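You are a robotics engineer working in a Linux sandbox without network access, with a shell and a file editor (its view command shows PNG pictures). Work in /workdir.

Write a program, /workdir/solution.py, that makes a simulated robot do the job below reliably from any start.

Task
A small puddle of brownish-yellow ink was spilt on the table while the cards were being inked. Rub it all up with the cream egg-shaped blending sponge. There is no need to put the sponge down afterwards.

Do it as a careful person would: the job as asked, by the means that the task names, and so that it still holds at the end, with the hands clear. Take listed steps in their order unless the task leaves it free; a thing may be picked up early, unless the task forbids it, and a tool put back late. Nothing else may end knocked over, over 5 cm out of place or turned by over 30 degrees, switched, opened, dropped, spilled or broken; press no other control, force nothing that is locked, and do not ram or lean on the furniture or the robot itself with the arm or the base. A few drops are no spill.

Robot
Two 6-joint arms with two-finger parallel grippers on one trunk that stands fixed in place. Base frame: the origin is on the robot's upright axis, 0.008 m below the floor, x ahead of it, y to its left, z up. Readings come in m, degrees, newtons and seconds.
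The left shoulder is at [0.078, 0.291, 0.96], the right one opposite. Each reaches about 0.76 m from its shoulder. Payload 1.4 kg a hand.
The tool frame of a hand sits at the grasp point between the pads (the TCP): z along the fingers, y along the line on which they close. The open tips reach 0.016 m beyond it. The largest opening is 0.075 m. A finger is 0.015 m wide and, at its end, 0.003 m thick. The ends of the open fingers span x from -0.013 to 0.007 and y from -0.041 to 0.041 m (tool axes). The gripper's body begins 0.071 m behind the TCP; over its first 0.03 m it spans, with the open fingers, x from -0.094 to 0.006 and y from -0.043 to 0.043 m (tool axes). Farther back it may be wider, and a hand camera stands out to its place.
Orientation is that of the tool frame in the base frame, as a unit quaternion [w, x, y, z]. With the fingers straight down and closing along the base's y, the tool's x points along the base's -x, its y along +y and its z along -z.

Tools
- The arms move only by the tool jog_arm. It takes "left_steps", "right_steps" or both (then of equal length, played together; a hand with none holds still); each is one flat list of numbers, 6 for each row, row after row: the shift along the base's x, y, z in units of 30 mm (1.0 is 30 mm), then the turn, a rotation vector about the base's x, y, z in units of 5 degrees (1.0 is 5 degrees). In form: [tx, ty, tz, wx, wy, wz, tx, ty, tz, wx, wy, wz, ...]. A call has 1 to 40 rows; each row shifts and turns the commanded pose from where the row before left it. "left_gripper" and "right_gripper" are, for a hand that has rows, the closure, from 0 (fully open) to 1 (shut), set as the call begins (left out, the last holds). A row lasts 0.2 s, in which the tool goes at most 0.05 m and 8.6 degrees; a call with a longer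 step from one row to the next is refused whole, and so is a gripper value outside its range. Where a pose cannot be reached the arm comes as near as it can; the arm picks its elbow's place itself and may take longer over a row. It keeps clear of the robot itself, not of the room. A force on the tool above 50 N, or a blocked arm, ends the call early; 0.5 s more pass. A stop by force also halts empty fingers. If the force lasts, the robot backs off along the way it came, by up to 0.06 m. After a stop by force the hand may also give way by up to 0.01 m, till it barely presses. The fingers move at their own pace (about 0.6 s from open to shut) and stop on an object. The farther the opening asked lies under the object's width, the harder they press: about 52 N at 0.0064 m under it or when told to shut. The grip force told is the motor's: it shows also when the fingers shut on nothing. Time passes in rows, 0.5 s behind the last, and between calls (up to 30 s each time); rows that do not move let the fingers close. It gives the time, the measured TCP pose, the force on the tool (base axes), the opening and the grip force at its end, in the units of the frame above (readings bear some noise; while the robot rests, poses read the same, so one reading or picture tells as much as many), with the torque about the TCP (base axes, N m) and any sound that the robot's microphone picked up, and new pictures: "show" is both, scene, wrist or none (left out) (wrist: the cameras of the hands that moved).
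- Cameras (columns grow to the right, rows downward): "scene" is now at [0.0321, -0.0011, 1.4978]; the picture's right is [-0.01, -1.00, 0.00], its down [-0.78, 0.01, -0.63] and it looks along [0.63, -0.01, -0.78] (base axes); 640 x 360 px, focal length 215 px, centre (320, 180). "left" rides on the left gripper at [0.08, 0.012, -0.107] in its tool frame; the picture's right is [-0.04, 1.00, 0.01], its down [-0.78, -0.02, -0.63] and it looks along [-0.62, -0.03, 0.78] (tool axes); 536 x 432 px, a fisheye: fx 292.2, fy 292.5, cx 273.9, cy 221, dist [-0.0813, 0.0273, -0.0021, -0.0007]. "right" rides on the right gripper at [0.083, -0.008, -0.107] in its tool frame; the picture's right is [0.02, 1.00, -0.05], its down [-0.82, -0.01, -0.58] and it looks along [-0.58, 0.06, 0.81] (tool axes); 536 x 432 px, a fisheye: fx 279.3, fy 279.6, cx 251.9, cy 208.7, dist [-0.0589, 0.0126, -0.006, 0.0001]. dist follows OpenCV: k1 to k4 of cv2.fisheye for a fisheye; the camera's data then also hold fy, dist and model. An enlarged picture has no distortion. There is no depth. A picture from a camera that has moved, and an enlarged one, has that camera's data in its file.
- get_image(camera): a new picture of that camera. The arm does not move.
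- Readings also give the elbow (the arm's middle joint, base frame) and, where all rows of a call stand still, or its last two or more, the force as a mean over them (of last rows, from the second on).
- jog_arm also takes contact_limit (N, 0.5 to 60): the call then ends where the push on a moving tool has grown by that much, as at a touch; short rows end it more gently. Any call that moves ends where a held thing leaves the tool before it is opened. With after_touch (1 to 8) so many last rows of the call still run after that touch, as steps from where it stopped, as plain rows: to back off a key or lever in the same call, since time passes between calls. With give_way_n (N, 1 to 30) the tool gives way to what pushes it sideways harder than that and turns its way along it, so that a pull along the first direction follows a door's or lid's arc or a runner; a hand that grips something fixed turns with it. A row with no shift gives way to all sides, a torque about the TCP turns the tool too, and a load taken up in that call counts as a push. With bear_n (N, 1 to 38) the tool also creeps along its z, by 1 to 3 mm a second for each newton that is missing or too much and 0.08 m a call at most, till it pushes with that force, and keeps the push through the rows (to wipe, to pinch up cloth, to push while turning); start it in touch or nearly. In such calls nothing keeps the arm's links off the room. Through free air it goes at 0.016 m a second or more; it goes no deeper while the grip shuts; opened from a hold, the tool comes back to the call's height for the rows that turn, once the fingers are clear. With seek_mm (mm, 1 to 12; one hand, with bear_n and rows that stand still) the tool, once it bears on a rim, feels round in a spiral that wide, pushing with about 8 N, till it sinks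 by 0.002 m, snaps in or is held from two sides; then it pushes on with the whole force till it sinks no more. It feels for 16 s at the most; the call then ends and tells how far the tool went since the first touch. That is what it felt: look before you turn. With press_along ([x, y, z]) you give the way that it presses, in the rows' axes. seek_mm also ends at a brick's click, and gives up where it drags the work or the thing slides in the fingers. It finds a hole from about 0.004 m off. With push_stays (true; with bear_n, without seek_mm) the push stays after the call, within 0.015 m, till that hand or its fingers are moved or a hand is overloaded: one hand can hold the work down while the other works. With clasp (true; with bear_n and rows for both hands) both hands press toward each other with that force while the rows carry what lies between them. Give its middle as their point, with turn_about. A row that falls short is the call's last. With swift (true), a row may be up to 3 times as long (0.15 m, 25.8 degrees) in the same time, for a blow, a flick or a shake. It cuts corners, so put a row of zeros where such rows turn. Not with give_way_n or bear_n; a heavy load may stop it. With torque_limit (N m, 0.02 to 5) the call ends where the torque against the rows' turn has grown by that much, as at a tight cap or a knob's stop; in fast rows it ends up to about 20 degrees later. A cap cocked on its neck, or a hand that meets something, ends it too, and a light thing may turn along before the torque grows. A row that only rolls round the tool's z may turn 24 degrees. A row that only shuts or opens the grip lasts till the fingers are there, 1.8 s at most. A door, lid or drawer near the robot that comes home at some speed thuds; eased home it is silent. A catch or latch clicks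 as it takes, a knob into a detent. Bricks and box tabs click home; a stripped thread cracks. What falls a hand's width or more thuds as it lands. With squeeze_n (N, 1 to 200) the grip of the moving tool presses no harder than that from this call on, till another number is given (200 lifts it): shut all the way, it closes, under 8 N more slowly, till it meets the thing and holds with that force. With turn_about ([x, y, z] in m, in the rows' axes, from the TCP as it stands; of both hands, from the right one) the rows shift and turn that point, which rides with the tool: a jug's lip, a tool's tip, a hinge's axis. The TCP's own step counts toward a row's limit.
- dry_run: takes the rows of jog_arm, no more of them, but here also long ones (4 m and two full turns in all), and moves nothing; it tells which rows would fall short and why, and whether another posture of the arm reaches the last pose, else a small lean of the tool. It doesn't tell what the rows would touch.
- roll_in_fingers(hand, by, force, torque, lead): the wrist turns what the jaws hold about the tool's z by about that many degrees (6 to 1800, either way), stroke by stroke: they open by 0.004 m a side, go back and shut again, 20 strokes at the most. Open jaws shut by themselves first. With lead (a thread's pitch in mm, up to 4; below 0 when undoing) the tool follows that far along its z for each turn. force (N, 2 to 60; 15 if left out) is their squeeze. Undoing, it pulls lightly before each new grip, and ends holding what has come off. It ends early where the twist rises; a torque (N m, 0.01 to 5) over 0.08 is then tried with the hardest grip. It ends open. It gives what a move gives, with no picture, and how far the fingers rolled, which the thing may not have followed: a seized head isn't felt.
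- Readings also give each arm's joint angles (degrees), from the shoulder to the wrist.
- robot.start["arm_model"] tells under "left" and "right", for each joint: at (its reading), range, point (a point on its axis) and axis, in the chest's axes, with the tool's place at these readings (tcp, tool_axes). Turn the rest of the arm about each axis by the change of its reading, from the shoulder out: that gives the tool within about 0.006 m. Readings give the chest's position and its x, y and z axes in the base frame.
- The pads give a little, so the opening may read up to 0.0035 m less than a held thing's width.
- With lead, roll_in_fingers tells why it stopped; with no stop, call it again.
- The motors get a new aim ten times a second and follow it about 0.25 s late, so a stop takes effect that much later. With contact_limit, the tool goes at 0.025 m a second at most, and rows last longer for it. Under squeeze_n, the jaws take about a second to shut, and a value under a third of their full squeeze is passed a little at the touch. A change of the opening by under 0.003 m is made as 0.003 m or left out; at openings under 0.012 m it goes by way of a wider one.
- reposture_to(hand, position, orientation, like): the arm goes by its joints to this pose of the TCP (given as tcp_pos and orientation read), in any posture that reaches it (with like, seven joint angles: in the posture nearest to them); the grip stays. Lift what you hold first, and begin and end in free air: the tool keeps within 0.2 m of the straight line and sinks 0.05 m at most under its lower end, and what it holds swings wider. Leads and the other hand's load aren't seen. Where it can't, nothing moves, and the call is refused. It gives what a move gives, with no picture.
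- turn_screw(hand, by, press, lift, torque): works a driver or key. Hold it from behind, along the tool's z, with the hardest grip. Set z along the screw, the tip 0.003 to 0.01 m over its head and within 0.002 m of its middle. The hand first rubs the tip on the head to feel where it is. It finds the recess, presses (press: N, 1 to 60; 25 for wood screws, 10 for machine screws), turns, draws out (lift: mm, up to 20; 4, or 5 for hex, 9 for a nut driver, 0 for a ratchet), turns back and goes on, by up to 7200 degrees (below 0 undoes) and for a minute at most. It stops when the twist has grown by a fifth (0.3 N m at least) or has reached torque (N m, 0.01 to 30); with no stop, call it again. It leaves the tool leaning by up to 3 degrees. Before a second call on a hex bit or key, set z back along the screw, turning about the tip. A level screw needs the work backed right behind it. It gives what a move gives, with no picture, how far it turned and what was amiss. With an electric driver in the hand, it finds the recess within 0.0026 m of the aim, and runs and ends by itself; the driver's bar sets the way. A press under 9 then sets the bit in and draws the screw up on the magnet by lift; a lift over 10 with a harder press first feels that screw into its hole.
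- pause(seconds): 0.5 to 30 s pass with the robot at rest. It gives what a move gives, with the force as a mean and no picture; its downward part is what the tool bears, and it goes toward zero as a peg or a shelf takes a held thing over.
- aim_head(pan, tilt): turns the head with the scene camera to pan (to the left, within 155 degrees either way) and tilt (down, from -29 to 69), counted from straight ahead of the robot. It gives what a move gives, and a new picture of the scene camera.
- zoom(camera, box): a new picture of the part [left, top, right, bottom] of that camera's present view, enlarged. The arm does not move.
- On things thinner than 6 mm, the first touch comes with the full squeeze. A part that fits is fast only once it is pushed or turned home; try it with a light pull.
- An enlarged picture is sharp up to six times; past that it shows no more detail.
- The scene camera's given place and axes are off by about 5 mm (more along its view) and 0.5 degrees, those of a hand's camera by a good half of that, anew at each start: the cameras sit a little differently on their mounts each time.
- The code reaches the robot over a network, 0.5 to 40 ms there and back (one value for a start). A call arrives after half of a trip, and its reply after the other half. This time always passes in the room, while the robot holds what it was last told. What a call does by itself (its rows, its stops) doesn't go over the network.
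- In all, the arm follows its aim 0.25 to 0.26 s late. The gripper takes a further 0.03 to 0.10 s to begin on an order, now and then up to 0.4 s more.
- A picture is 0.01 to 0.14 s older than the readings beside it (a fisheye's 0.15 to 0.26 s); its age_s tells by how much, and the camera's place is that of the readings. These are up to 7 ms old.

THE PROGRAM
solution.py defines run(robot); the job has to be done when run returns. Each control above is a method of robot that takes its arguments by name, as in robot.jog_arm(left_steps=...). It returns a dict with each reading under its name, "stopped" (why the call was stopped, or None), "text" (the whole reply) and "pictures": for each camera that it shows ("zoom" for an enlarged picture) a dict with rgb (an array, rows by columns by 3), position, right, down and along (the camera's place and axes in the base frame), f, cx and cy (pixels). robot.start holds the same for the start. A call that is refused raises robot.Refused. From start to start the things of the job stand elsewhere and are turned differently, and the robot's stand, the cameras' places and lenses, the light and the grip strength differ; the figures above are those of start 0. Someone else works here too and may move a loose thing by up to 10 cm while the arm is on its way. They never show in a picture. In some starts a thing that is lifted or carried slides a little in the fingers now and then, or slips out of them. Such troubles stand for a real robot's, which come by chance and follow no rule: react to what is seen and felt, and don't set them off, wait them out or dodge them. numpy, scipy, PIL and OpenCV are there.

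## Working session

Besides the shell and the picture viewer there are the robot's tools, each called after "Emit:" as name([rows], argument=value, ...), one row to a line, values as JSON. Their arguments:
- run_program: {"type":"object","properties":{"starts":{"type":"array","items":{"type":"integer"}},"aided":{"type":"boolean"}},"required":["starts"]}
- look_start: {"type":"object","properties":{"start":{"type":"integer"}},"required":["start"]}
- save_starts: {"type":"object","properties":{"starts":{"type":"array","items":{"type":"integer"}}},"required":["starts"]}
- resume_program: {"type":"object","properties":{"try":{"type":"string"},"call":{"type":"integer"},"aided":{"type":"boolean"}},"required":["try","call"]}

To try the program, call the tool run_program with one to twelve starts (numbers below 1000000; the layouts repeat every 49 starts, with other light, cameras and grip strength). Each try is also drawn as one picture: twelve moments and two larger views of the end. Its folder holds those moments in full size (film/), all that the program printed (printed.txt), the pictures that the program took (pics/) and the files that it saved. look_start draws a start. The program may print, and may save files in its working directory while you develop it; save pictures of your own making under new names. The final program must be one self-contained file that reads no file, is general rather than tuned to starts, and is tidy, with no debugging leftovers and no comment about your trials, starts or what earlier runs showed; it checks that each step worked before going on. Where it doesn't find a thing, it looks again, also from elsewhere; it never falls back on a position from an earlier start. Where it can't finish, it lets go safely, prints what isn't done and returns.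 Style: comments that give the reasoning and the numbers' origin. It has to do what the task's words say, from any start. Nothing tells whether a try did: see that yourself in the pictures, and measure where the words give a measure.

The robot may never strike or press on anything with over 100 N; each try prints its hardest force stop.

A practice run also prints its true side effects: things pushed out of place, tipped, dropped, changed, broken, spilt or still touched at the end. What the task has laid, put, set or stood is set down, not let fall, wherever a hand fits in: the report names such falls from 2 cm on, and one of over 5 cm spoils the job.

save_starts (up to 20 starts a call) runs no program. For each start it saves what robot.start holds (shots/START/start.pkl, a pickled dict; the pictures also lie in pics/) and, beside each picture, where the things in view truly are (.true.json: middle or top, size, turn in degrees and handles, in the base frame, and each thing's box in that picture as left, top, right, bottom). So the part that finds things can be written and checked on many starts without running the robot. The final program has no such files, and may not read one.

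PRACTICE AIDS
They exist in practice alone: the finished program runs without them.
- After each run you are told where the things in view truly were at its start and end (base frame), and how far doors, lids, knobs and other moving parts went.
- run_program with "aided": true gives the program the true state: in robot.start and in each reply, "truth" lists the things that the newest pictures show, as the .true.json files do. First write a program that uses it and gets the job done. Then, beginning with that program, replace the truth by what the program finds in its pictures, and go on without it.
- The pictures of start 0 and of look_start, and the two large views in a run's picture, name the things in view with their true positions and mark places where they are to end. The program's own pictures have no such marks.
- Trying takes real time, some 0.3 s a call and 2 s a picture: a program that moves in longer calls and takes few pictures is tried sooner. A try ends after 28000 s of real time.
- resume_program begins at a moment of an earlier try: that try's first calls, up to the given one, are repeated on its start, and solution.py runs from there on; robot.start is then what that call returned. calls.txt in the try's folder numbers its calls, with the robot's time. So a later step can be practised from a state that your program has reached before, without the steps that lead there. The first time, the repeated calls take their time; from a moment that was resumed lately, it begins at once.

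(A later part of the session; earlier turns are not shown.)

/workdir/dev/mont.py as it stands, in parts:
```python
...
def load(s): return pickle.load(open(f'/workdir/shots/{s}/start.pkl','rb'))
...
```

```bash
cd /workdir; ls -R runs/003_start0 | head -60; cat runs/003_start0/calls.txt; head -30 runs/003_start0/printed.txt; python3 -c "
import pickle,cv2,numpy as np
o=pickle.load(open('runs/003_start0/out.pkl','rb'))
ims=[o[k]['rgb'] for k in o]
cv2.imwrite('dev/a.png',np.vstack([np.hstack(ims[i*2:i*2+2]) for i in range(3)])[...,::-1])"
```

```text
runs/003_start0:
calls.txt
film
film.png
out.pkl
pics
printed.txt
solution.py

runs/003_start0/film:
00_0s.png
01_0s.png
02_0s.png
03_5s.png
04_5s.png
05_5s.png
06_5s.png
07_5s.png
08_5s.png
09_5s.png
10_5s.png
11_5s.png

runs/003_start0/pics:
000_left.json
000_left.png
000_right.json
000_right.png
000_scene.json
000_scene.png
003_scene.json
003_scene.png
004_zoom.json
004_zoom.png
005_zoom.json
005_zoom.png
006_zoom.json
006_zoom.png
007_zoom.json
007_zoom.png
008_zoom.json
008_zoom.png
1 0.7 s jog_arm
2 3.6 s jog_arm
3 4.7 s aim_head
4 4.7 s zoom
5 4.7 s zoom
6 4.7 s zoom
7 4.7 s zoom
8 4.7 s zoom
clock: 3.6
left_tcp_pos: [0.247, 0.4515, 1.0323]
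left_orientation: [-0.001, 0.0, 1.0, -0.002]
left_wrist_force: [-3.2, -4.0, -3.6]
left_wrist_torque: [0.1, 0.02, 0.05]
left_gripper_width: 0.075
left_grip_force: 0.0
left_joint angles: [-33.3, 2.1, 0.0, 90.6, 87.5, 89.9, -33.3]
left_elbow: [0.0849, 0.3161, 1.2239]
right_tcp_pos: [0.2489, -0.4489, 1.0307]
right_orientation: [0.001, -0.001, 1.0, -0.003]
right_wrist_force: [-3.0, 3.4, -3.5]
right_wrist_torque: [-0.03, -0.03, -0.09]
right_gripper_width: 0.075
right_grip_force: 0.0
right_joint angles: [-32.4, 1.6, 0.0, 91.4, 86.7, 90.3, -32.5]
right_elbow: [0.0831, -0.3151, 1.224]
left joints allow a turn about the tool's z of: [60.0, -140.0]
right joints allow a turn about the tool's z of: [160.0, -80.0]
chest position: [0.0, 0.0, 0.96]
chest axes: [[1.0, 0.0, 0.0], [0.0, 1.0, 0.0], [0.0, 0.0, 1.0]]
head pan, tilt: [-0.8, 51.2]
clock: 4.7
left_tcp_pos: [0.2471, 0.4514, 1.0322]
left_orientation: [0.0, -0.001, 1.0, -0.002]
left_wrist_force: [-2.7, -2.7, -2.1]
left_wrist_torque: [0.1, 0.04, 0.05]
left_gripper_width: 0.075
left_grip_force: 0.0
left_joint angles: [-33.3, 2.1, 0.0, 90.6, 87.5, 89.9, -33.2]
```

View /workdir/dev/a.png

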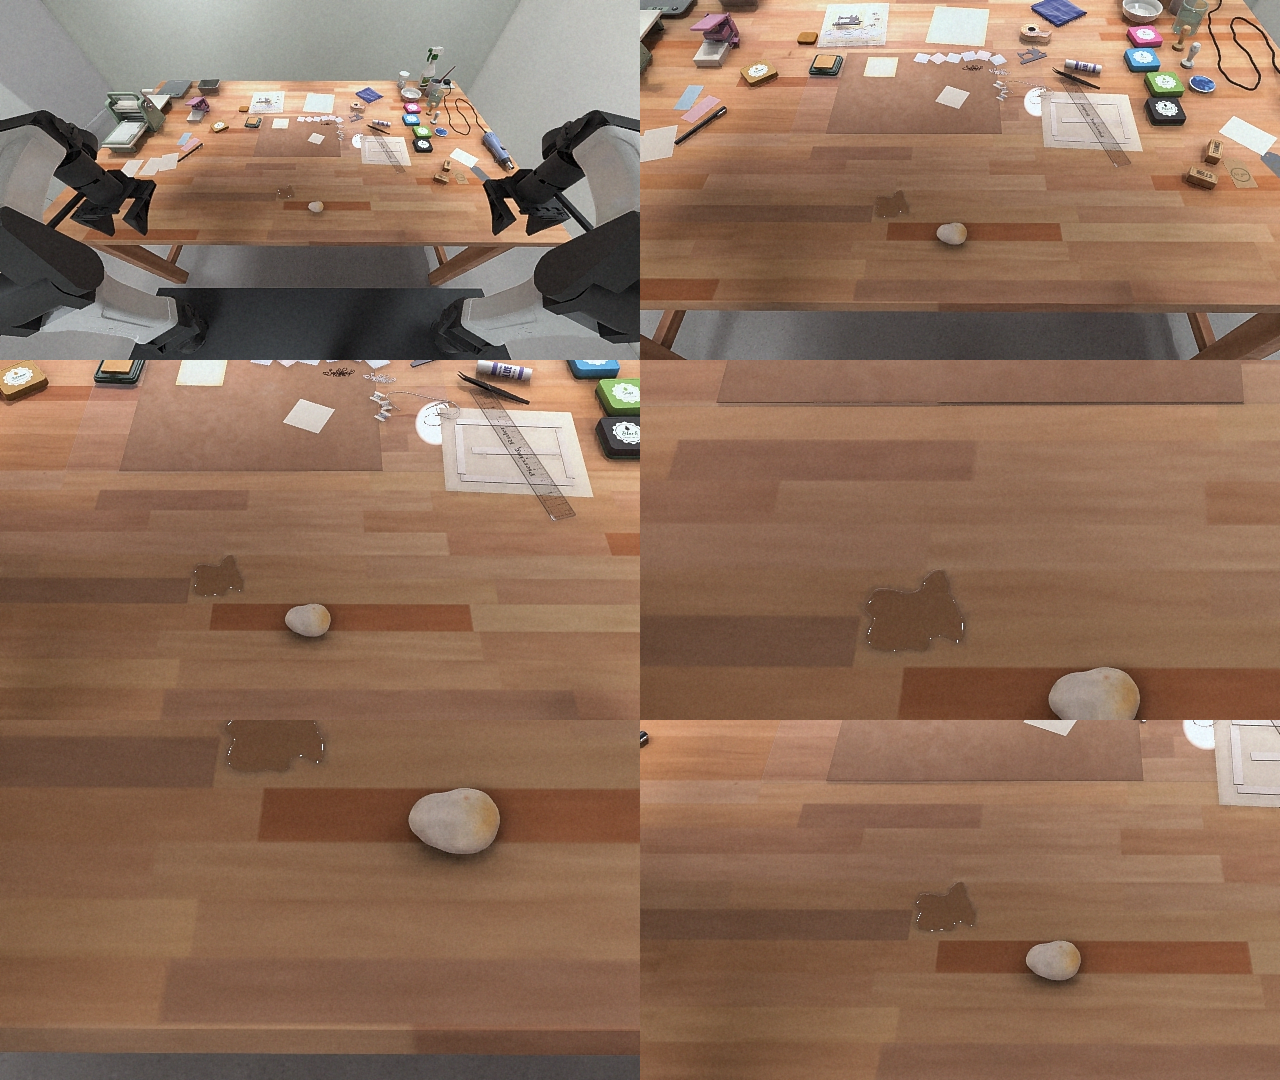

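```bash
cd /workdir; cat > solution.py <<'E'
import numpy as np, pickle
def run(robot):
    s=robot.start
    L=np.array(s['left_tcp_pos']);R=np.array(s['right_tcp_pos'])
    def mv(dl,dr,**k):
        n=int(max(np.linalg.norm(dl),np.linalg.norm(dr))/0.03)+1
        return robot.jog_arm(left_steps=(list(dl/n/0.03)+[0,0,0])*n,right_steps=(list(dr/n/0.03)+[0,0,0])*n,**k)
    r=mv(np.array([0,0,1.03-L[2]]),np.array([0,0,1.03-R[2]]))
    r=mv(np.array([0.25-L[0],0.45-L[1],0]),np.array([0.25-R[0],-0.45-R[1],0]))
    out={}
    r=robot.aim_head(pan=0,tilt=52); out['scene']=r['pictures']['scene']
    out['z2']=robot.zoom(camera='scene',box=[160,90,480,270])['pictures']['zoom']
    for i in range(2):
        for j in range(2):
            x=213+107*j;y=125+60*i
            out[f't{i}{j}']=robot.zoom(camera='scene',box=[x,y,x+107,y+60])['pictures']['zoom']
    pickle.dump(out,open('out.pkl','wb'))
E
```

```text
(no output)
```

Emit:
run_program(starts=[0,1,2,3,4,5,6,7,8,9,10,11])

```text
start 0: the program ran to its end; ended at 5 s after 8 calls; force stops 0; side effects: none; picture: runs/004_start0/film.png
truly, at the start (base frame, m): egg-shaped blending sponge middle [0.42, 0.012, 0.849]
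truly, at the end (base frame, m): egg-shaped blending sponge middle [0.42, 0.012, 0.849]; hello stamp middle [0.546, -0.461, 0.843], turned -118.0 degrees; brown powdered gift tag middle [0.569, -0.548, 0.831], turned -88.0 degrees; thanks stamp middle [0.613, -0.508, 0.843], turned -26.0 degrees; grey powdered gift tag middle [0.585, -0.632, 0.831], turned -72.0 degrees

start 1: the program ran to its end; ended at 4 s after 8 calls; force stops 0; side effects: none; picture: runs/004_start1/film.png
truly, at the start (base frame, m): egg-shaped blending sponge middle [0.457, -0.184, 0.962]; hello stamp middle [0.576, -0.585, 0.955], turned -85.0 degrees; grey powdered gift tag middle [0.558, -0.724, 0.941], turned -102.0 degrees; thanks stamp middle [0.641, -0.644, 0.955], turned -50.0 degrees
truly, at the end (base frame, m): egg-shaped blending sponge middle [0.457, -0.184, 0.962]; hello stamp middle [0.576, -0.585, 0.955], turned -85.0 degrees; grey powdered gift tag middle [0.558, -0.724, 0.941], turned -102.0 degrees; thanks stamp middle [0.641, -0.644, 0.955], turned -50.0 degrees

start 2: the program ran to its end; ended at 4 s after 8 calls; force stops 0; side effects: none; picture: runs/004_start2/film.png
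truly, at the start (base frame, m): egg-shaped blending sponge middle [0.521, -0.183, 0.958]
truly, at the end (base frame, m): egg-shaped blending sponge middle [0.521, -0.183, 0.958]

start 3: the program ran to its end; ended at 5 s after 8 calls; force stops 0; side effects: none; picture: runs/004_start3/film.png
truly, at the start (base frame, m): egg-shaped blending sponge middle [0.574, -0.117, 0.932]
truly, at the end (base frame, m): egg-shaped blending sponge middle [0.574, -0.117, 0.932]

start 4: the program ran to its end; ended at 5 s after 8 calls; force stops 0; side effects: none; picture: runs/004_start4/film.png
truly, at the start (base frame, m): egg-shaped blending sponge middle [0.537, 0.05, 0.872]; hello stamp middle [0.618, -0.453, 0.865], turned -66.0 degrees; thanks stamp middle [0.751, -0.472, 0.865], turned -94.0 degrees; brown powdered gift tag middle [0.71, -0.542, 0.853], turned -61.0 degrees; foam-taped card layer middle [0.807, -0.248, 0.855], turned -90.0 degrees; clear piercing ruler middle [0.808, -0.257, 0.857], turned -161.0 degrees; grey powdered gift tag middle [0.721, -0.588, 0.853], turned -117.0 degrees; black fine-liner pen middle [0.732, 0.601, 0.858], turned -76.0 degrees
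truly, at the end (base frame, m): egg-shaped blending sponge middle [0.537, 0.05, 0.872]; hello stamp middle [0.618, -0.453, 0.865], turned -66.0 degrees

start 5: the program ran to its end; ended at 6 s after 8 calls; force stops 0; side effects: none; picture: runs/004_start5/film.png
truly, at the start (base frame, m): egg-shaped blending sponge middle [0.449, -0.043, 0.856]; hello stamp middle [0.554, -0.51, 0.849], turned -115.0 degrees; thanks stamp middle [0.661, -0.499, 0.849], turned -71.0 degrees; foam-taped card layer middle [0.736, -0.319, 0.839], turned -92.0 degrees; clear piercing ruler middle [0.738, -0.328, 0.841], turned -163.0 degrees; white twine middle [0.75, -0.171, 0.841]; brown powdered gift tag middle [0.631, -0.628, 0.838], turned -93.0 degrees; black ink pad lid middle [0.751, -0.502, 0.852], turned -100.0 degrees; black ink pad middle [0.751, -0.502, 0.846], turned -100.0 degrees; grey powdered gift tag middle [0.602, -0.655, 0.838], turned -121.0 degrees
truly, at the end (base frame, m): egg-shaped blending sponge middle [0.449, -0.043, 0.856]; hello stamp middle [0.554, -0.51, 0.849], turned -115.0 degrees; grey powdered gift tag middle [0.602, -0.655, 0.838], turned -121.0 degrees; thanks stamp middle [0.661, -0.499, 0.849], turned -71.0 degrees

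start 6: the program ran to its end; ended at 4 s after 8 calls; force stops 0; side effects: none; picture: runs/004_start6/film.png
truly, at the start (base frame, m): egg-shaped blending sponge middle [0.567, -0.107, 0.924]; hello stamp middle [0.581, -0.586, 0.917], turned -114.0 degrees; black fine-liner pen middle [0.669, 0.467, 0.909], turned -39.0 degrees
truly, at the end (base frame, m): egg-shaped blending sponge middle [0.567, -0.107, 0.924]; hello stamp middle [0.581, -0.586, 0.917], turned -114.0 degrees; black fine-liner pen middle [0.669, 0.467, 0.909], turned -39.0 degrees

start 7: the program ran to its end; ended at 4 s after 8 calls; force stops 0; side effects: none; picture: runs/004_start7/film.png
truly, at the start (base frame, m): egg-shaped blending sponge middle [0.417, -0.177, 0.847]; hello stamp middle [0.548, -0.619, 0.841], turned -63.0 degrees; black fine-liner pen middle [0.648, 0.394, 0.834], turned -93.0 degrees; brown powdered gift tag middle [0.561, -0.669, 0.829], turned -98.0 degrees; grey powdered gift tag middle [0.546, -0.712, 0.83], turned -130.0 degrees; thanks stamp middle [0.636, -0.554, 0.841], turned -104.0 degrees; fine-liner cap middle [0.7, 0.39, 0.835], turned -93.0 degrees
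truly, at the end (base frame, m): egg-shaped blending sponge middle [0.417, -0.177, 0.847]; hello stamp middle [0.548, -0.619, 0.841], turned -63.0 degrees; brown powdered gift tag middle [0.561, -0.669, 0.829], turned -98.0 degrees; black fine-liner pen middle [0.648, 0.394, 0.834], turned -93.0 degrees; thanks stamp middle [0.636, -0.554, 0.841], turned -104.0 degrees; grey powdered gift tag middle [0.546, -0.712, 0.83], turned -130.0 degrees

start 8: the program ran to its end; ended at 5 s after 8 calls; force stops 0; side effects: none; picture: runs/004_start8/film.png
truly, at the start (base frame, m): egg-shaped blending sponge middle [0.484, -0.188, 0.863]; hello stamp middle [0.51, -0.565, 0.857], turned -57.0 degrees; foam-taped card layer middle [0.722, -0.388, 0.846], turned -98.0 degrees; thanks stamp middle [0.588, -0.577, 0.857], turned -75.0 degrees; clear piercing ruler middle [0.722, -0.397, 0.849], turned -170.0 degrees; black fine-liner pen middle [0.715, 0.454, 0.85], turned -95.0 degrees; oblong card blank middle [0.717, 0.526, 0.845], turned -91.0 degrees; fine-liner cap middle [0.769, 0.448, 0.85], turned -95.0 degrees; black ink pad lid middle [0.682, -0.586, 0.859], turned -63.0 degrees; black ink pad middle [0.682, -0.586, 0.853], turned -63.0 degrees; brown powdered gift tag middle [0.576, -0.685, 0.845], turned -67.0 degrees; grey powdered gift tag middle [0.617, -0.665, 0.845], turned -102.0 degrees; white twine middle [0.825, -0.289, 0.847]; tweezers arm middle [0.819, -0.417, 0.852], turned to 2.6 degrees (shut 3.0, open 0.0); black tweezers middle [0.819, -0.416, 0.85], turned -94.0 degrees; oblong card blank middle [0.715, 0.613, 0.845], turned -98.0 degrees
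truly, at the end (base frame, m): egg-shaped blending sponge middle [0.484, -0.188, 0.863]; hello stamp middle [0.51, -0.565, 0.857], turned -57.0 degrees; thanks stamp middle [0.588, -0.577, 0.857], turned -75.0 degrees; brown powdered gift tag middle [0.576, -0.685, 0.845], turned -67.0 degrees
truly, parts that move: tweezers arm turns from 3 (shut) to 0 (open) degrees: 2.6 at the start, 2.6 to 2.6 on the way, 2.6 at the end

start 9: the program ran to its end; ended at 5 s after 8 calls; force stops 0; side effects: none; picture: runs/004_start9/film.png
truly, at the start (base frame, m): egg-shaped blending sponge middle [0.48, -0.1, 0.843]
truly, at the end (base frame, m): egg-shaped blending sponge middle [0.48, -0.1, 0.843]; hello stamp middle [0.541, -0.571, 0.836], turned -111.0 degrees

start 10: the program ran to its end; ended at 5 s after 8 calls; force stops 0; side effects: none; picture: runs/004_start10/film.png
truly, at the start (base frame, m): egg-shaped blending sponge middle [0.544, -0.088, 0.827]; hello stamp middle [0.547, -0.562, 0.821], turned -108.0 degrees; grey powdered gift tag middle [0.5, -0.644, 0.809], turned -41.0 degrees; thanks stamp middle [0.616, -0.484, 0.821], turned -88.0 degrees; brown powdered gift tag middle [0.581, -0.618, 0.809], turned -77.0 degrees
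truly, at the end (base frame, m): egg-shaped blending sponge middle [0.544, -0.088, 0.827]; hello stamp middle [0.547, -0.562, 0.821], turned -108.0 degrees; grey powdered gift tag middle [0.5, -0.644, 0.809], turned -41.0 degrees; thanks stamp middle [0.616, -0.484, 0.821], turned -88.0 degrees; brown powdered gift tag middle [0.581, -0.618, 0.809], turned -77.0 degrees

start 11: the program ran to its end; ended at 5 s after 8 calls; force stops 0; side effects: none; picture: runs/004_start11/film.png
truly, at the start (base frame, m): egg-shaped blending sponge middle [0.525, -0.111, 0.841]
truly, at the end (base frame, m): egg-shaped blending sponge middle [0.525, -0.111, 0.841]; hello stamp middle [0.586, -0.611, 0.835], turned -121.0 degrees; thanks stamp middle [0.625, -0.536, 0.835], turned -68.0 degrees; grey powdered gift tag middle [0.548, -0.694, 0.824], turned -56.0 degrees
```

```bash
cd /workdir; cat > dev/common.py <<'E'
import pickle,json,glob,numpy as np,cv2
def truth(s):
    for c in ['scene','left','right']:
        for t in json.load(open(f'/workdir/shots/{s}/pics/000_{c}.true.json'))['things']:
            if 'sponge' in t['name']: return t
def table_z(s):
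    t=truth(s); return t['centre'][2]-0.9*(t['top_z']-t['centre'][2])
def proj(p,P):
    d=P-p['position']; z=d@p['along']
    return p['cx']+p['f']*(d@p['right'])/z, p['cy']+p.get('fy',p['f'])*(d@p['down'])/z
def ortho(pics,z,x0=0.75,y0=0.35,h=450,w=700,res=0.001):
    X,Y=np.meshgrid(x0-np.arange(h)*res,y0-np.arange(w)*res,indexing='ij')
    P=np.dstack([X,Y,np.full_like(X,z)])
    out=np.zeros((h,w,3),np.uint8)
    for p in pics:
        u,v=proj(p,P); H,W=p['rgb'].shape[:2]
        ok=(u>-1)&(u<W)&(v>-1)&(v<H)
        im=cv2.remap(p['rgb'],(u-.5).astype('f4'),(v-.5).astype('f4'),cv2.INTER_LINEAR,borderMode=cv2.BORDER_REPLICATE)
        out[ok]=im[ok]
    return out
def grid(ims,n):
    ims=list(ims)
    while len(ims)%n: ims.append(np.zeros_like(ims[0]))
    return np.vstack([np.hstack(ims[i:i+n]) for i in range(0,len(ims),n)])
def save(n,im): cv2.imwrite(f'/workdir/dev/{n}.png',im[...,::-1] if im.ndim==3 else im)
E
cd dev; python3 -c "
from common import *
ims=[]
for s in range(12):
    o=pickle.load(open(f'../runs/004_start{s}/out.pkl','rb'))
    im=ortho([o[k] for k in o],table_z(s),y0=0.3,w=600,h=400,x0=0.72)
    cv2.putText(im,str(s),(5,20),0,0.7,(255,255,255),2); ims.append(im)
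save('a',grid(ims,3))"
```

```text
(no output)
```

View /workdir/dev/a.png

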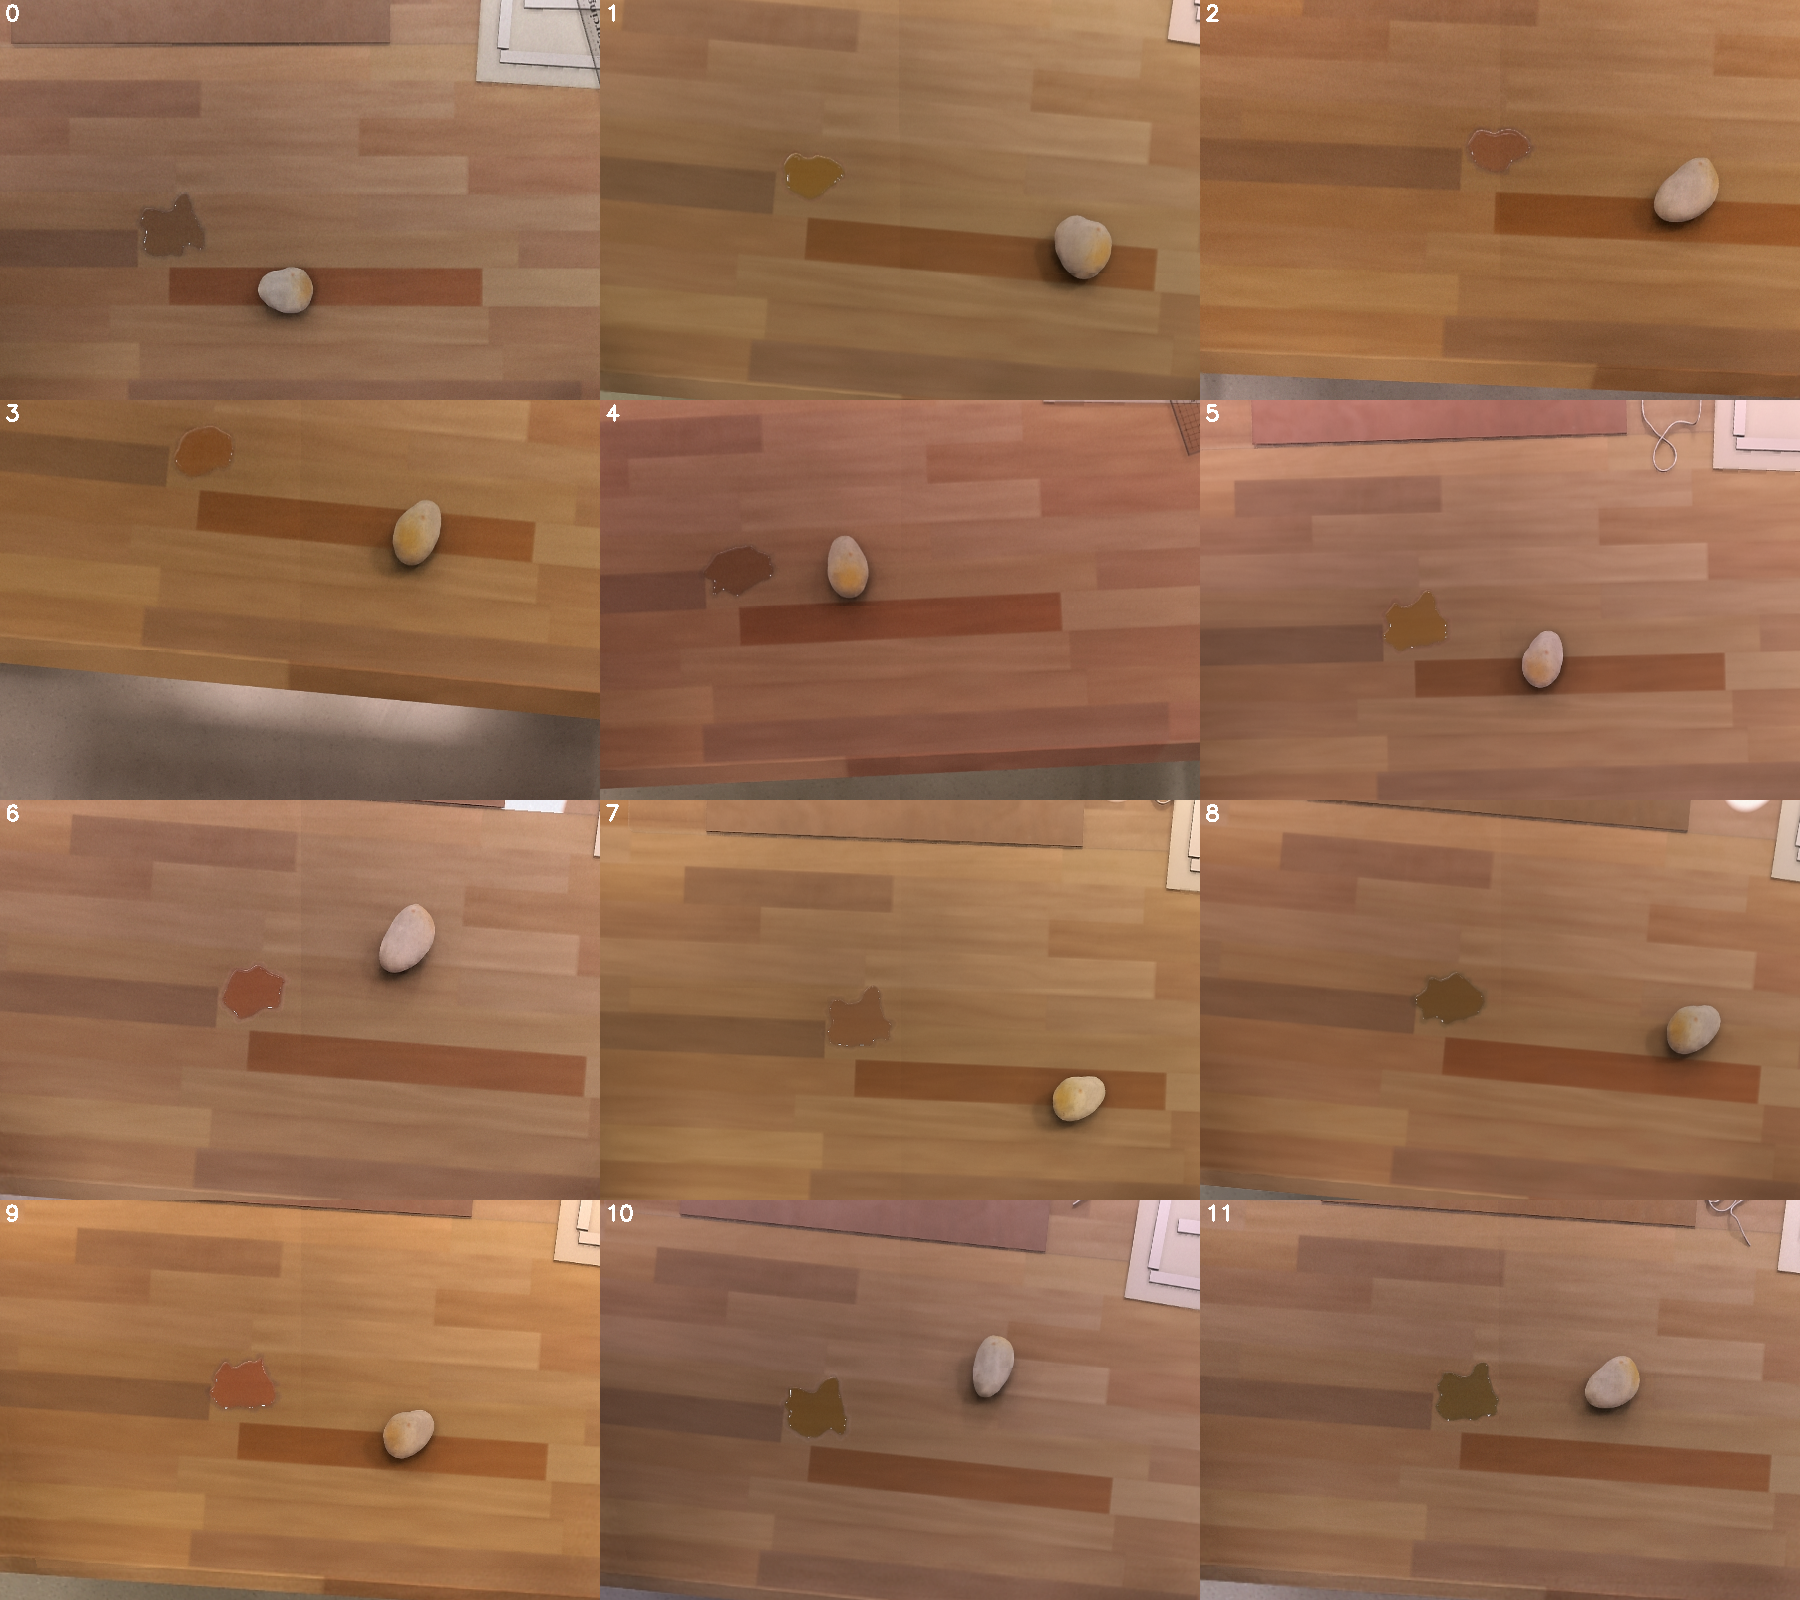

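```bash
cd /workdir; cat > dev/explib.py <<'E'
import numpy as np, pickle
from scipy.spatial.transform import Rotation as Rot
np.set_printoptions(precision=4,suppress=True,linewidth=200)
DOWN=np.diag([-1.,1,-1])
def orient(head,tilt=0,roll=0):
    return Rot.from_euler('ZYZ',[head,-tilt,roll],degrees=True).as_matrix()@DOWN
LOG=[]
class Arm:
    def __init__(s,robot,side):
        s.robot=robot;s.side=side;s.read(robot.start);s.p=s.pos.copy();s.R=s.rot.copy()
    def read(s,r):
        s.r=r
        s.pos=np.array(r[s.side+'_tcp_pos']);s.rot=Rot.from_quat(r[s.side+'_orientation'],scalar_first=True).as_matrix()
        s.F=np.array(r[s.side+'_wrist_force']);s.w=r[s.side+'_gripper_width']
    def jog(s,rows,grip=None,tag='',**k):
        if grip is not None:k[s.side+'_gripper']=grip
        k[s.side+'_steps']=[float(x) for x in np.ravel(rows)]
        r=s.robot.jog_arm(**k);s.read(r);LOG.append((tag,r))
        print(tag,'t',r['clock'],'pos',s.pos,'err',(s.pos-s.p)*1000,'ang',np.degrees(Rot.from_matrix(s.rot@s.R.T).as_rotvec()).round(1),'F',s.F,'w',s.w,r[s.side+'_grip_force'],r['stopped'])
        return r
    def go(s,p,R=None,step=0.025,settle=0,**k):
        p=np.array(p,float);R=s.R if R is None else R
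        d=p-s.p;w=np.degrees(Rot.from_matrix(R@s.R.T).as_rotvec())
        n=int(max(np.linalg.norm(d)/step,np.linalg.norm(w)/6))+1
        s.p=p;s.R=R
        return s.jog([np.r_[d/0.03,w/5]/n]*n+[np.zeros(6)]*settle,**k)
    def still(s,n=2,**k): return s.jog(np.zeros((n,6)),**k)
def proj(p,P):
    d=P-p['position']; z=d@p['along']
    return p['cx']+p['f']*(d@p['right'])/z, p['cy']+p['f']*(d@p['down'])/z
def zoom_at(robot,scene,P,tag,w=107):
    u,v=proj(scene,np.array(P));h=w*9/16
    r=robot.zoom(camera='scene',box=[int(u-w/2),int(v-h/2),int(u+w/2),int(v+h/2)]);LOG.append((tag,r));return r
def dump(): pickle.dump(LOG,open('log.pkl','wb'))
E
cat dev/explib.py - > solution.py <<'E'
def run(robot):
  try:
    L=Arm(robot,'left');R=Arm(robot,'right')
    R.go([0.25,-0.45,1.025],DOWN,tag='park');L.go([0.25,0.45,1.025],DOWN,tag='park')
    r=robot.aim_head(pan=0,tilt=52);scene=r['pictures']['scene'];print(r['truth'][0])
    c=np.array([0.42,0.012,0.849]);pud=np.array([0.492,0.128,0.831])
    zoom_at(robot,scene,pud,'before')
    zoom_at(robot,scene,c,'sponge',w=214)
    A=L
    A.go(c+[0,0,0.12],orient(-104),tag='hover',show='both',settle=2)
    A.still(tag='still');A.still(tag='still')
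    LOG.append(('wz',robot.zoom(camera='left',box=[134,108,402,324])))
    A.go(c+[0,0,0.06],tag='hover2',show='both',settle=2)
    A.go(c+[0,0,0.012],tag='at',show='both',settle=2,step=0.01)
    for sq in [3,8,15,30,200]:
        r=A.still(8,grip=1,squeeze_n=sq,tag=f'sq{sq}',show='wrist');print(r['truth'][:1])
    r=A.go(c+[0,0,0.06],tag='lift',show='both',settle=2);print(r['truth'][:1]);print(r['text'])
    r=A.go(pud+[0,0,0.06],orient(-50),tag='over',show='both',settle=2);print(r['truth'][:1])
    for i in range(16):
        r=A.go(A.p-[0,0,0.003],tag='dn',settle=3)
    r=A.still(tag='pressed',show='both');print(r['truth'][:1])
    A.go(A.p+[0,0,0.06],tag='up');A.go([0.3,0.35,1.0],DOWN,tag='away')
    zoom_at(robot,scene,pud,'dab')
    A.go(pud+[0,0.045,0.06],orient(-50),tag='over');A.go(pud+[0,0.045,0.035],tag='over')
    r=A.still(10,bear_n=5,tag='bear');print(r['text'])
    r=A.go(A.p+[0,-0.09,0],step=0.008,bear_n=5,tag='wipe',show='both');print(r['text']);print(r['truth'][:1])
    A.go(A.p+[0,0,0.06],tag='up',show='wrist');A.go([0.3,0.35,1.0],DOWN,tag='away')
    zoom_at(robot,scene,pud,'stroke')
  finally: dump()
E
```

```text
(no output)
```

Emit:
run_program(starts=[0], aided=true)

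```text
start 0: the program ran to its end; ended at 76 s after 45 calls; force stops 0; side effects: none; picture: runs/005_start0/film.png
truly, at the start (base frame, m): egg-shaped blending sponge middle [0.42, 0.012, 0.849]
truly, at the end (base frame, m): egg-shaped blending sponge middle [0.42, 0.012, 0.849]; hello stamp middle [0.546, -0.461, 0.843], turned -118.0 degrees; brown powdered gift tag middle [0.569, -0.548, 0.831], turned -88.0 degrees; thanks stamp middle [0.613, -0.508, 0.843], turned -26.0 degrees; grey powdered gift tag middle [0.585, -0.632, 0.831], turned -72.0 degrees
 t 66.0 pos [0.4697 0.2287 0.8792] err [-22.3  55.7  13.2] ang [-0.4 -1.1 13.7] F [ 4.4 -0.6  1.7] w 0.0 0.0 None
bear t 68.6 pos [0.4698 0.2292 0.8478] err [-22.2  56.2 -18.2] ang [-0.3 -0.9 13.7] F [-2.   0.8  2. ] w 0.0 0.1 None
clock: 68.6
left_tcp_pos: [0.4698, 0.2292, 0.8478]
left_orientation: [0.008, 0.311, 0.95, 0.001]
left_wrist_force: [-2.0, 0.8, 2.0]
left_mean force: [0.13, -0.11, 2.74]
left_wrist_torque: [0.02, 0.02, 0.0]
left_gripper_width: 0.0
left_grip_force: 0.1
left_joint angles: [12.3, 44.8, 0.0, 72.4, 61.9, 90.1, -24.0]
left_elbow: [0.2611, 0.2559, 1.1472]
right_tcp_pos: [0.2488, -0.4493, 1.0254]
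right_orientation: [-0.002, 0.0, 1.0, -0.003]
right_wrist_force: [-1.9, 3.1, -2.4]
right_mean force: [-1.94, 2.48, -2.08]
right_wrist_torque: [-0.06, 0.05, -0.04]
right_gripper_width: 0.075
right_grip_force: 0.1
right_joint angles: [-32.5, 1.7, 0.0, 92.6, 85.7, 90.3, -32.5]
right_elbow: [0.083, -0.315, 1.224]
left joints allow a turn about the tool's z of: [90.0, -150.0]
chest position: [0.0, 0.0, 0.96]
chest axes: [[1.0, 0.0, 0.0], [0.0, 1.0, 0.0], [0.0, 0.0, 1.0]]
head pan, tilt: [0.0, 52.0]
wipe t 71.5 pos [0.4638 0.1793 0.8444] err [-28.2  96.3 -21.6] ang [ 7.2 -0.3 13.7] F [-6.5  8.6  7.1] w 0.0 0.1 None
clock: 71.5
left_tcp_pos: [0.4638, 0.1793, 0.8444]
left_orientation: [-0.024, 0.311, 0.948, 0.058]
left_wrist_force: [-6.5, 8.6, 7.1]
left_wrist_torque: [0.0, 0.04, -0.01]
left_gripper_width: 0.0
left_grip_force: 0.1
left_joint angles: [20.8, 51.7, 0.0, 62.0, 69.3, 96.6, -15.4]
left_elbow: [0.272, 0.219, 1.1229]
right_tcp_pos: [0.2488, -0.4493, 1.0253]
right_orientation: [-0.002, 0.0, 1.0, -0.003]
right_wrist_force: [-2.6, 2.7, -1.9]
right_wrist_torque: [-0.01, 0.05, -0.02]
right_gripper_width: 0.075
right_grip_force: 0.0
right_joint angles: [-32.5, 1.7, 0.0, 92.6, 85.7, 90.3, -32.5]
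right_elbow: [0.083, -0.315, 1.224]
left joints allow a turn about the tool's z of: [100.0, -130.0]
chest position: [-0.0001, 0.0001, 0.96]
chest axes: [[1.0, 0.0, 0.0001], [0.0, 1.0, -0.0001], [-0.0001, 0.0001, 1.0]]
head pan, tilt: [0.0, 52.0]
[{'name': 'egg-shaped blending sponge', 'centre': [0.42, 0.012, 0.849], 'corners': [[0.435, 0.03, 0.85], [0.416, 0.038, 0.845], [0.403, -0.003, 0.852], [0.427, -0.01, 0.85]], 'top_z': 0.869}]
up t 72.6 pos [0.4694 0.1417 0.8847] err [-22.6  58.7 -41.3] ang [ 0.3 -1.  13. ] F [-2.1  0.9 -0.8] w 0.0 0.0 None
away t 75.9 pos [0.2779 0.4075 0.9541] err [-22.1  57.5 -45.9] ang [ 0.6  0.  13.4] F [4.7 1.3 1. ] w 0.0 0.3 None
```

```bash
cd /workdir; grep ' err ' runs/005_start0/printed.txt | head -20 | cut -c1-190; cd dev; python3 -c "
from common import *
L=pickle.load(open('../runs/005_start0/log.pkl','rb'))
for t,r in L[:8]:
    print(t,r.get('left_joint angles'),[l for l in r['text'].split('\n') if not l.startswith(('left_','right_','chest','head','clock'))], [k for k in r if not k.startswith(('left_','right_'))])
"
```

```text
park t 3.5 pos [ 0.2488 -0.449   1.0254] err [-1.2  1.   0.4] ang [-0.3  0.2  0. ] F [-2.   3.1 -2.9] w 0.075 0.0 None
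park t 6.5 pos [0.2467 0.4506 1.0253] err [-3.3  0.6  0.3] ang [0.3 0.3 0. ] F [-3.1 -2.9 -3.4] w 0.075 0.1 None
hover t 11.4 pos [0.3976 0.0666 0.9771] err [-22.4  54.6   8.1] ang [-1.3 -0.9 13.8] F [-5.3  4.3 -2.8] w 0.075 0.1 None
still t 12.3 pos [0.3976 0.0666 0.9771] err [-22.4  54.6   8.1] ang [-1.3 -0.9 13.8] F [-4.7  4.6 -2.7] w 0.075 0.0 None
still t 13.2 pos [0.3976 0.0666 0.9771] err [-22.4  54.6   8.1] ang [-1.3 -0.9 13.8] F [-4.7  3.7 -2.4] w 0.075 0.1 None
hover2 t 14.8 pos [0.3955 0.0685 0.911 ] err [-24.5  56.5   2. ] ang [ 0.1  0.5 13.8] F [ 4.2 -3.5  1.2] w 0.075 0.1 None
at t 16.7 pos [0.3969 0.0665 0.8728] err [-23.1  54.5  11.8] ang [-1.  -0.5 13.8] F [0.3 0.2 2.1] w 0.075 0.1 None
sq3 t 23.2 pos [0.3965 0.0684 0.8689] err [-23.5  56.4   7.9] ang [-0.5 -0.4 13.6] F [ 1.  -0.9  0.3] w 0.0 0.0 None
sq8 t 25.3 pos [0.3965 0.0684 0.8689] err [-23.5  56.4   7.9] ang [-0.5 -0.4 13.6] F [1.2 0.1 0.3] w 0.0 0.0 None
sq15 t 27.5 pos [0.3965 0.0684 0.8689] err [-23.5  56.4   7.9] ang [-0.5 -0.4 13.6] F [0.6 0.1 0.4] w 0.0 0.0 None
sq30 t 29.6 pos [0.3965 0.0684 0.8689] err [-23.5  56.4   7.9] ang [-0.5 -0.4 13.6] F [ 0.6 -0.3 -0.1] w 0.0 0.0 None
sq200 t 31.7 pos [0.3965 0.0684 0.8689] err [-23.5  56.4   7.9] ang [-0.5 -0.4 13.6] F [ 0.4 -1.2  0.2] w 0.0 0.1 None
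lift t 33.0 pos [0.3949 0.0695 0.9075] err [-25.1  57.5  -1.5] ang [ 0.4  0.6 13.5] F [ 1.1 -0.8 -2.2] w 0.0 0.1 None
over t 36.0 pos [0.4685 0.1844 0.9007] err [-23.5  56.4   9.7] ang [ 0.  -0.5 13.2] F [-6.4  2.3 -1.5] w 0.0 0.1 None
dn t 37.3 pos [0.469  0.1841 0.9   ] err [-23.   56.1  12. ] ang [ 0.  -0.8 13.2] F [-2.7  0.5  1. ] w 0.0 0.1 None
dn t 38.6 pos [0.4693 0.184  0.896 ] err [-22.7  56.   11. ] ang [ 0.  -0.8 13.2] F [ 1.1 -0.1  1.8] w 0.0 0.1 None
dn t 39.9 pos [0.469  0.1843 0.893 ] err [-23.   56.3  11. ] ang [ 0.  -0.8 13.2] F [ 1.6 -0.7  1.2] w 0.0 0.1 None
dn t 41.2 pos [0.469  0.1842 0.8899] err [-23.   56.2  10.9] ang [ 0.  -0.8 13.2] F [ 2.  -0.6  1.1] w 0.0 0.1 None
dn t 42.5 pos [0.4692 0.1842 0.8868] err [-22.8  56.2  10.8] ang [ 0.  -0.8 13.2] F [1.3 0.1 0. ] w 0.0 0.1 None
dn t 43.8 pos [0.4693 0.1845 0.884 ] err [-22.7  56.5  11. ] ang [ 0.  -0.8 13.3] F [ 0.8 -0.7  2.1] w 0.0 0.1 None
park [26.5, 8.3, 0.0, 85.1, 86.2, 89.4, 26.3] ["right joints allow a turn about the tool's z of: [160.0, -80.0]"] ['stopped', 'text', 'clock', "right joints allow a turn about the tool's z of", 'chest position', 'chest axes', 'head pan, tilt', 'truth', 'pictures']
park [-32.8, 1.6, 0.0, 92.8, 85.8, 90.6, -32.8] ["left joints allow a turn about the tool's z of: [80.0, -160.0]"] ['stopped', 'text', 'clock', "left joints allow a turn about the tool's z of", 'chest position', 'chest axes', 'head pan, tilt', 'truth', 'pictures']
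before None ['5.98 times; it has an f, cx and cy of its own'] ['stopped', 'text', '5.98 times; it has an f, cx and cy of its own', 'truth', 'pictures']
sponge None ['2.99 times; it has an f, cx and cy of its own'] ['stopped', 'text', '2.99 times; it has an f, cx and cy of its own', 'truth', 'pictures']
hover [39.3, 38.2, 0.0, 53.9, 86.4, 89.7, -50.8] ['left hand out of reach, approached as far as the arm can: row 17 (row 17: joint 4 at its end (1 is at the shoulder); short by 0.012 m and 2.0 degrees)', "left joints allow a turn about the tool's z of: [60.0, 0.0]"] ['stopped', 'text', 'clock', 'left hand out of reach, approached as far as the arm can', "left joints allow a turn about the tool's z of", 'chest position', 'chest axes', 'head pan, tilt', 'truth', 'pictures']
still [39.3, 38.2, 0.0, 53.9, 86.3, 89.7, -50.8] ["left joints allow a turn about the tool's z of: [60.0, 0.0]"] ['stopped', 'text', 'clock', "left joints allow a turn about the tool's z of", 'chest position', 'chest axes', 'head pan, tilt', 'truth', 'pictures']
still [39.3, 38.2, 0.0, 53.9, 86.3, 89.7, -50.8] ["left joints allow a turn about the tool's z of: [60.0, 0.0]"] ['stopped', 'text', 'clock', "left joints allow a turn about the tool's z of", 'chest position', 'chest axes', 'head pan, tilt', 'truth', 'pictures']
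wz None ['1.69 times; it has an f, cx and cy of its own'] ['stopped', 'text', '1.69 times; it has an f, cx and cy of its own', 'truth', 'pictures']
```

```bash
cd /workdir; cat > dev/kin.py <<'E'
import numpy as np
from scipy.spatial.transform import Rotation as Rot
UP=np.array([0,0,1.])
class Kin:
    def __init__(s,start,side):
        m=start['arm_model'][side];use=[0,1,3,4,5,6]
        chest=np.array(start['chest position'])
        s.q0=np.array(m['at'])[use];s.range=np.array(m['range'])[use]
        s.P=np.array(m['point'])[use]+chest;s.A=np.array(m['axis'])[use];s.A/=np.linalg.norm(s.A,axis=1)[:,None]
        s.tcp=np.array(m['tcp'])+chest;s.R=Rot.from_matrix(np.array(m['tool_axes']).T).as_matrix()
    def fk(s,q,jac=False):
        q=np.atleast_2d(q);n=len(q)
        R=np.tile(np.eye(3),(n,1,1));t=np.zeros((n,3));ax=[];pt=[]
        for i in range(6):
            ax.append(R@s.A[i]);pt.append(R@s.P[i]+t)
            R=R@Rot.from_rotvec(np.radians(q[:,i]-s.q0[i])[:,None]*s.A[i]).as_matrix()
            t=pt[-1]-R@s.P[i]
        p=R@s.tcp+t
        if jac: return p,R@s.R,np.stack([np.hstack([np.cross(a,p-b),a]) for a,b in zip(ax,pt)],2),pt
        return p,R@s.R
E
cd dev; python3 -c "
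from common import *
from kin import *
np.set_printoptions(precision=4,suppress=True,linewidth=200)
st=pickle.load(open('../shots/0/start.pkl','rb'))
K=Kin(st,'left')
L=pickle.load(open('../runs/005_start0/log.pkl','rb'))
for t,r in L[::6]:
    if 'left_joint angles' not in r: continue
    p,R=K.fk(np.array(r['left_joint angles'])[[0,1,3,4,5,6]])
    print(t,(p[0]-r['left_tcp_pos'])*1000,np.degrees((Rot.from_matrix(R[0])*Rot.from_quat(r['left_orientation'],scalar_first=True).inv()).as_rotvec()))
for s in [0,3]:
  st=pickle.load(open(f'../shots/{s}/start.pkl','rb'))
  for side in ['left','right']:
    K=Kin(st,side);p,R,J,pt=K.fk([0,0,90,90,90,0],True);print(side,p,R[0].round(3).tolist(),np.array(pt)[:,0].round(4).tolist(),J[0,3:].T.round(2).tolist())
"; cp /workdir/runs/004_start0/solution.py /workdir/solution.py
```

```text
park [-0.0153 -0.0996  0.5158] [-0.1487 -0.0943  0.024 ]
still [ 0.0818 -0.1575  0.2668] [-0.0354  0.0019  0.054 ]
sq15 [-0.0455 -0.0149 -0.1473] [0.0065 0.077  0.0007]
dn [-0.2933 -0.2663 -0.1838] [-0.013   0.0932  0.0317]
dn [-0.0239  0.3051 -0.2403] [-0.033   0.0251  0.1322]
dn [-0.0163  0.1384 -0.0366] [-0.0266  0.039   0.0237]
away [ 0.2587 -0.2664  0.0473] [ 0.0597 -0.0138  0.0576]
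left [[0.281  0.3    1.0438]] [[-1.0, 0.0, 0.0], [0.0, 1.0, -0.0], [-0.0, -0.0, -1.0]] [[0.06, 0.3, 0.9191], [0.08, 0.2999, 0.96], [0.08, 0.2999, 1.224], [0.325, 0.3, 1.2841], [0.3645, 0.3, 1.2101], [0.325, 0.3, 1.1748]] [[0.0, 0.0, -1.0], [0.0, 1.0, 0.0], [0.0, 1.0, -0.0], [0.0, 1.0, 0.0], [1.0, -0.0, 0.0], [-0.0, 0.0, 1.0]]
right [[ 0.281  -0.2999  1.0437]] [[-1.0, 0.0, -0.0], [0.0, 1.0, -0.0], [0.0, -0.0, -1.0]] [[0.06, -0.3, 0.9191], [0.08, -0.3, 0.96], [0.08, -0.3, 1.224], [0.3251, -0.3, 1.284], [0.3646, -0.3, 1.21], [0.325, -0.3, 1.1747]] [[0.0, 0.0, 1.0], [0.0, 1.0, 0.0], [0.0, 1.0, 0.0], [0.0, 1.0, 0.0], [-1.0, 0.0, 0.0], [-0.0, -0.0, -1.0]]
left [[0.2809 0.2999 1.0436]] [[-1.0, -0.0, 0.0], [-0.0, 1.0, 0.0], [-0.0, 0.0, -1.0]] [[0.06, 0.2999, 0.9189], [0.08, 0.2999, 0.9598], [0.08, 0.2999, 1.2238], [0.325, 0.2999, 1.2839], [0.3645, 0.2999, 1.2098], [0.3249, 0.2999, 1.1746]] [[0.0, 0.0, -1.0], [0.0, 1.0, 0.0], [0.0, 1.0, -0.0], [0.0, 1.0, 0.0], [1.0, -0.0, 0.0], [-0.0, -0.0, 1.0]]
right [[ 0.281  -0.3001  1.0434]] [[-1.0, 0.0, -0.0], [0.0, 1.0, 0.0], [0.0, 0.0, -1.0]] [[0.06, -0.3001, 0.9189], [0.08, -0.3001, 0.9598], [0.08, -0.3001, 1.2238], [0.3249, -0.3, 1.2838], [0.3645, -0.3001, 1.2098], [0.325, -0.3, 1.1745]] [[0.0, 0.0, 1.0], [-0.0, 1.0, 0.0], [-0.0, 1.0, 0.0], [-0.0, 1.0, 0.0], [-1.0, -0.0, -0.0], [-0.0, 0.0, -1.0]]
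```

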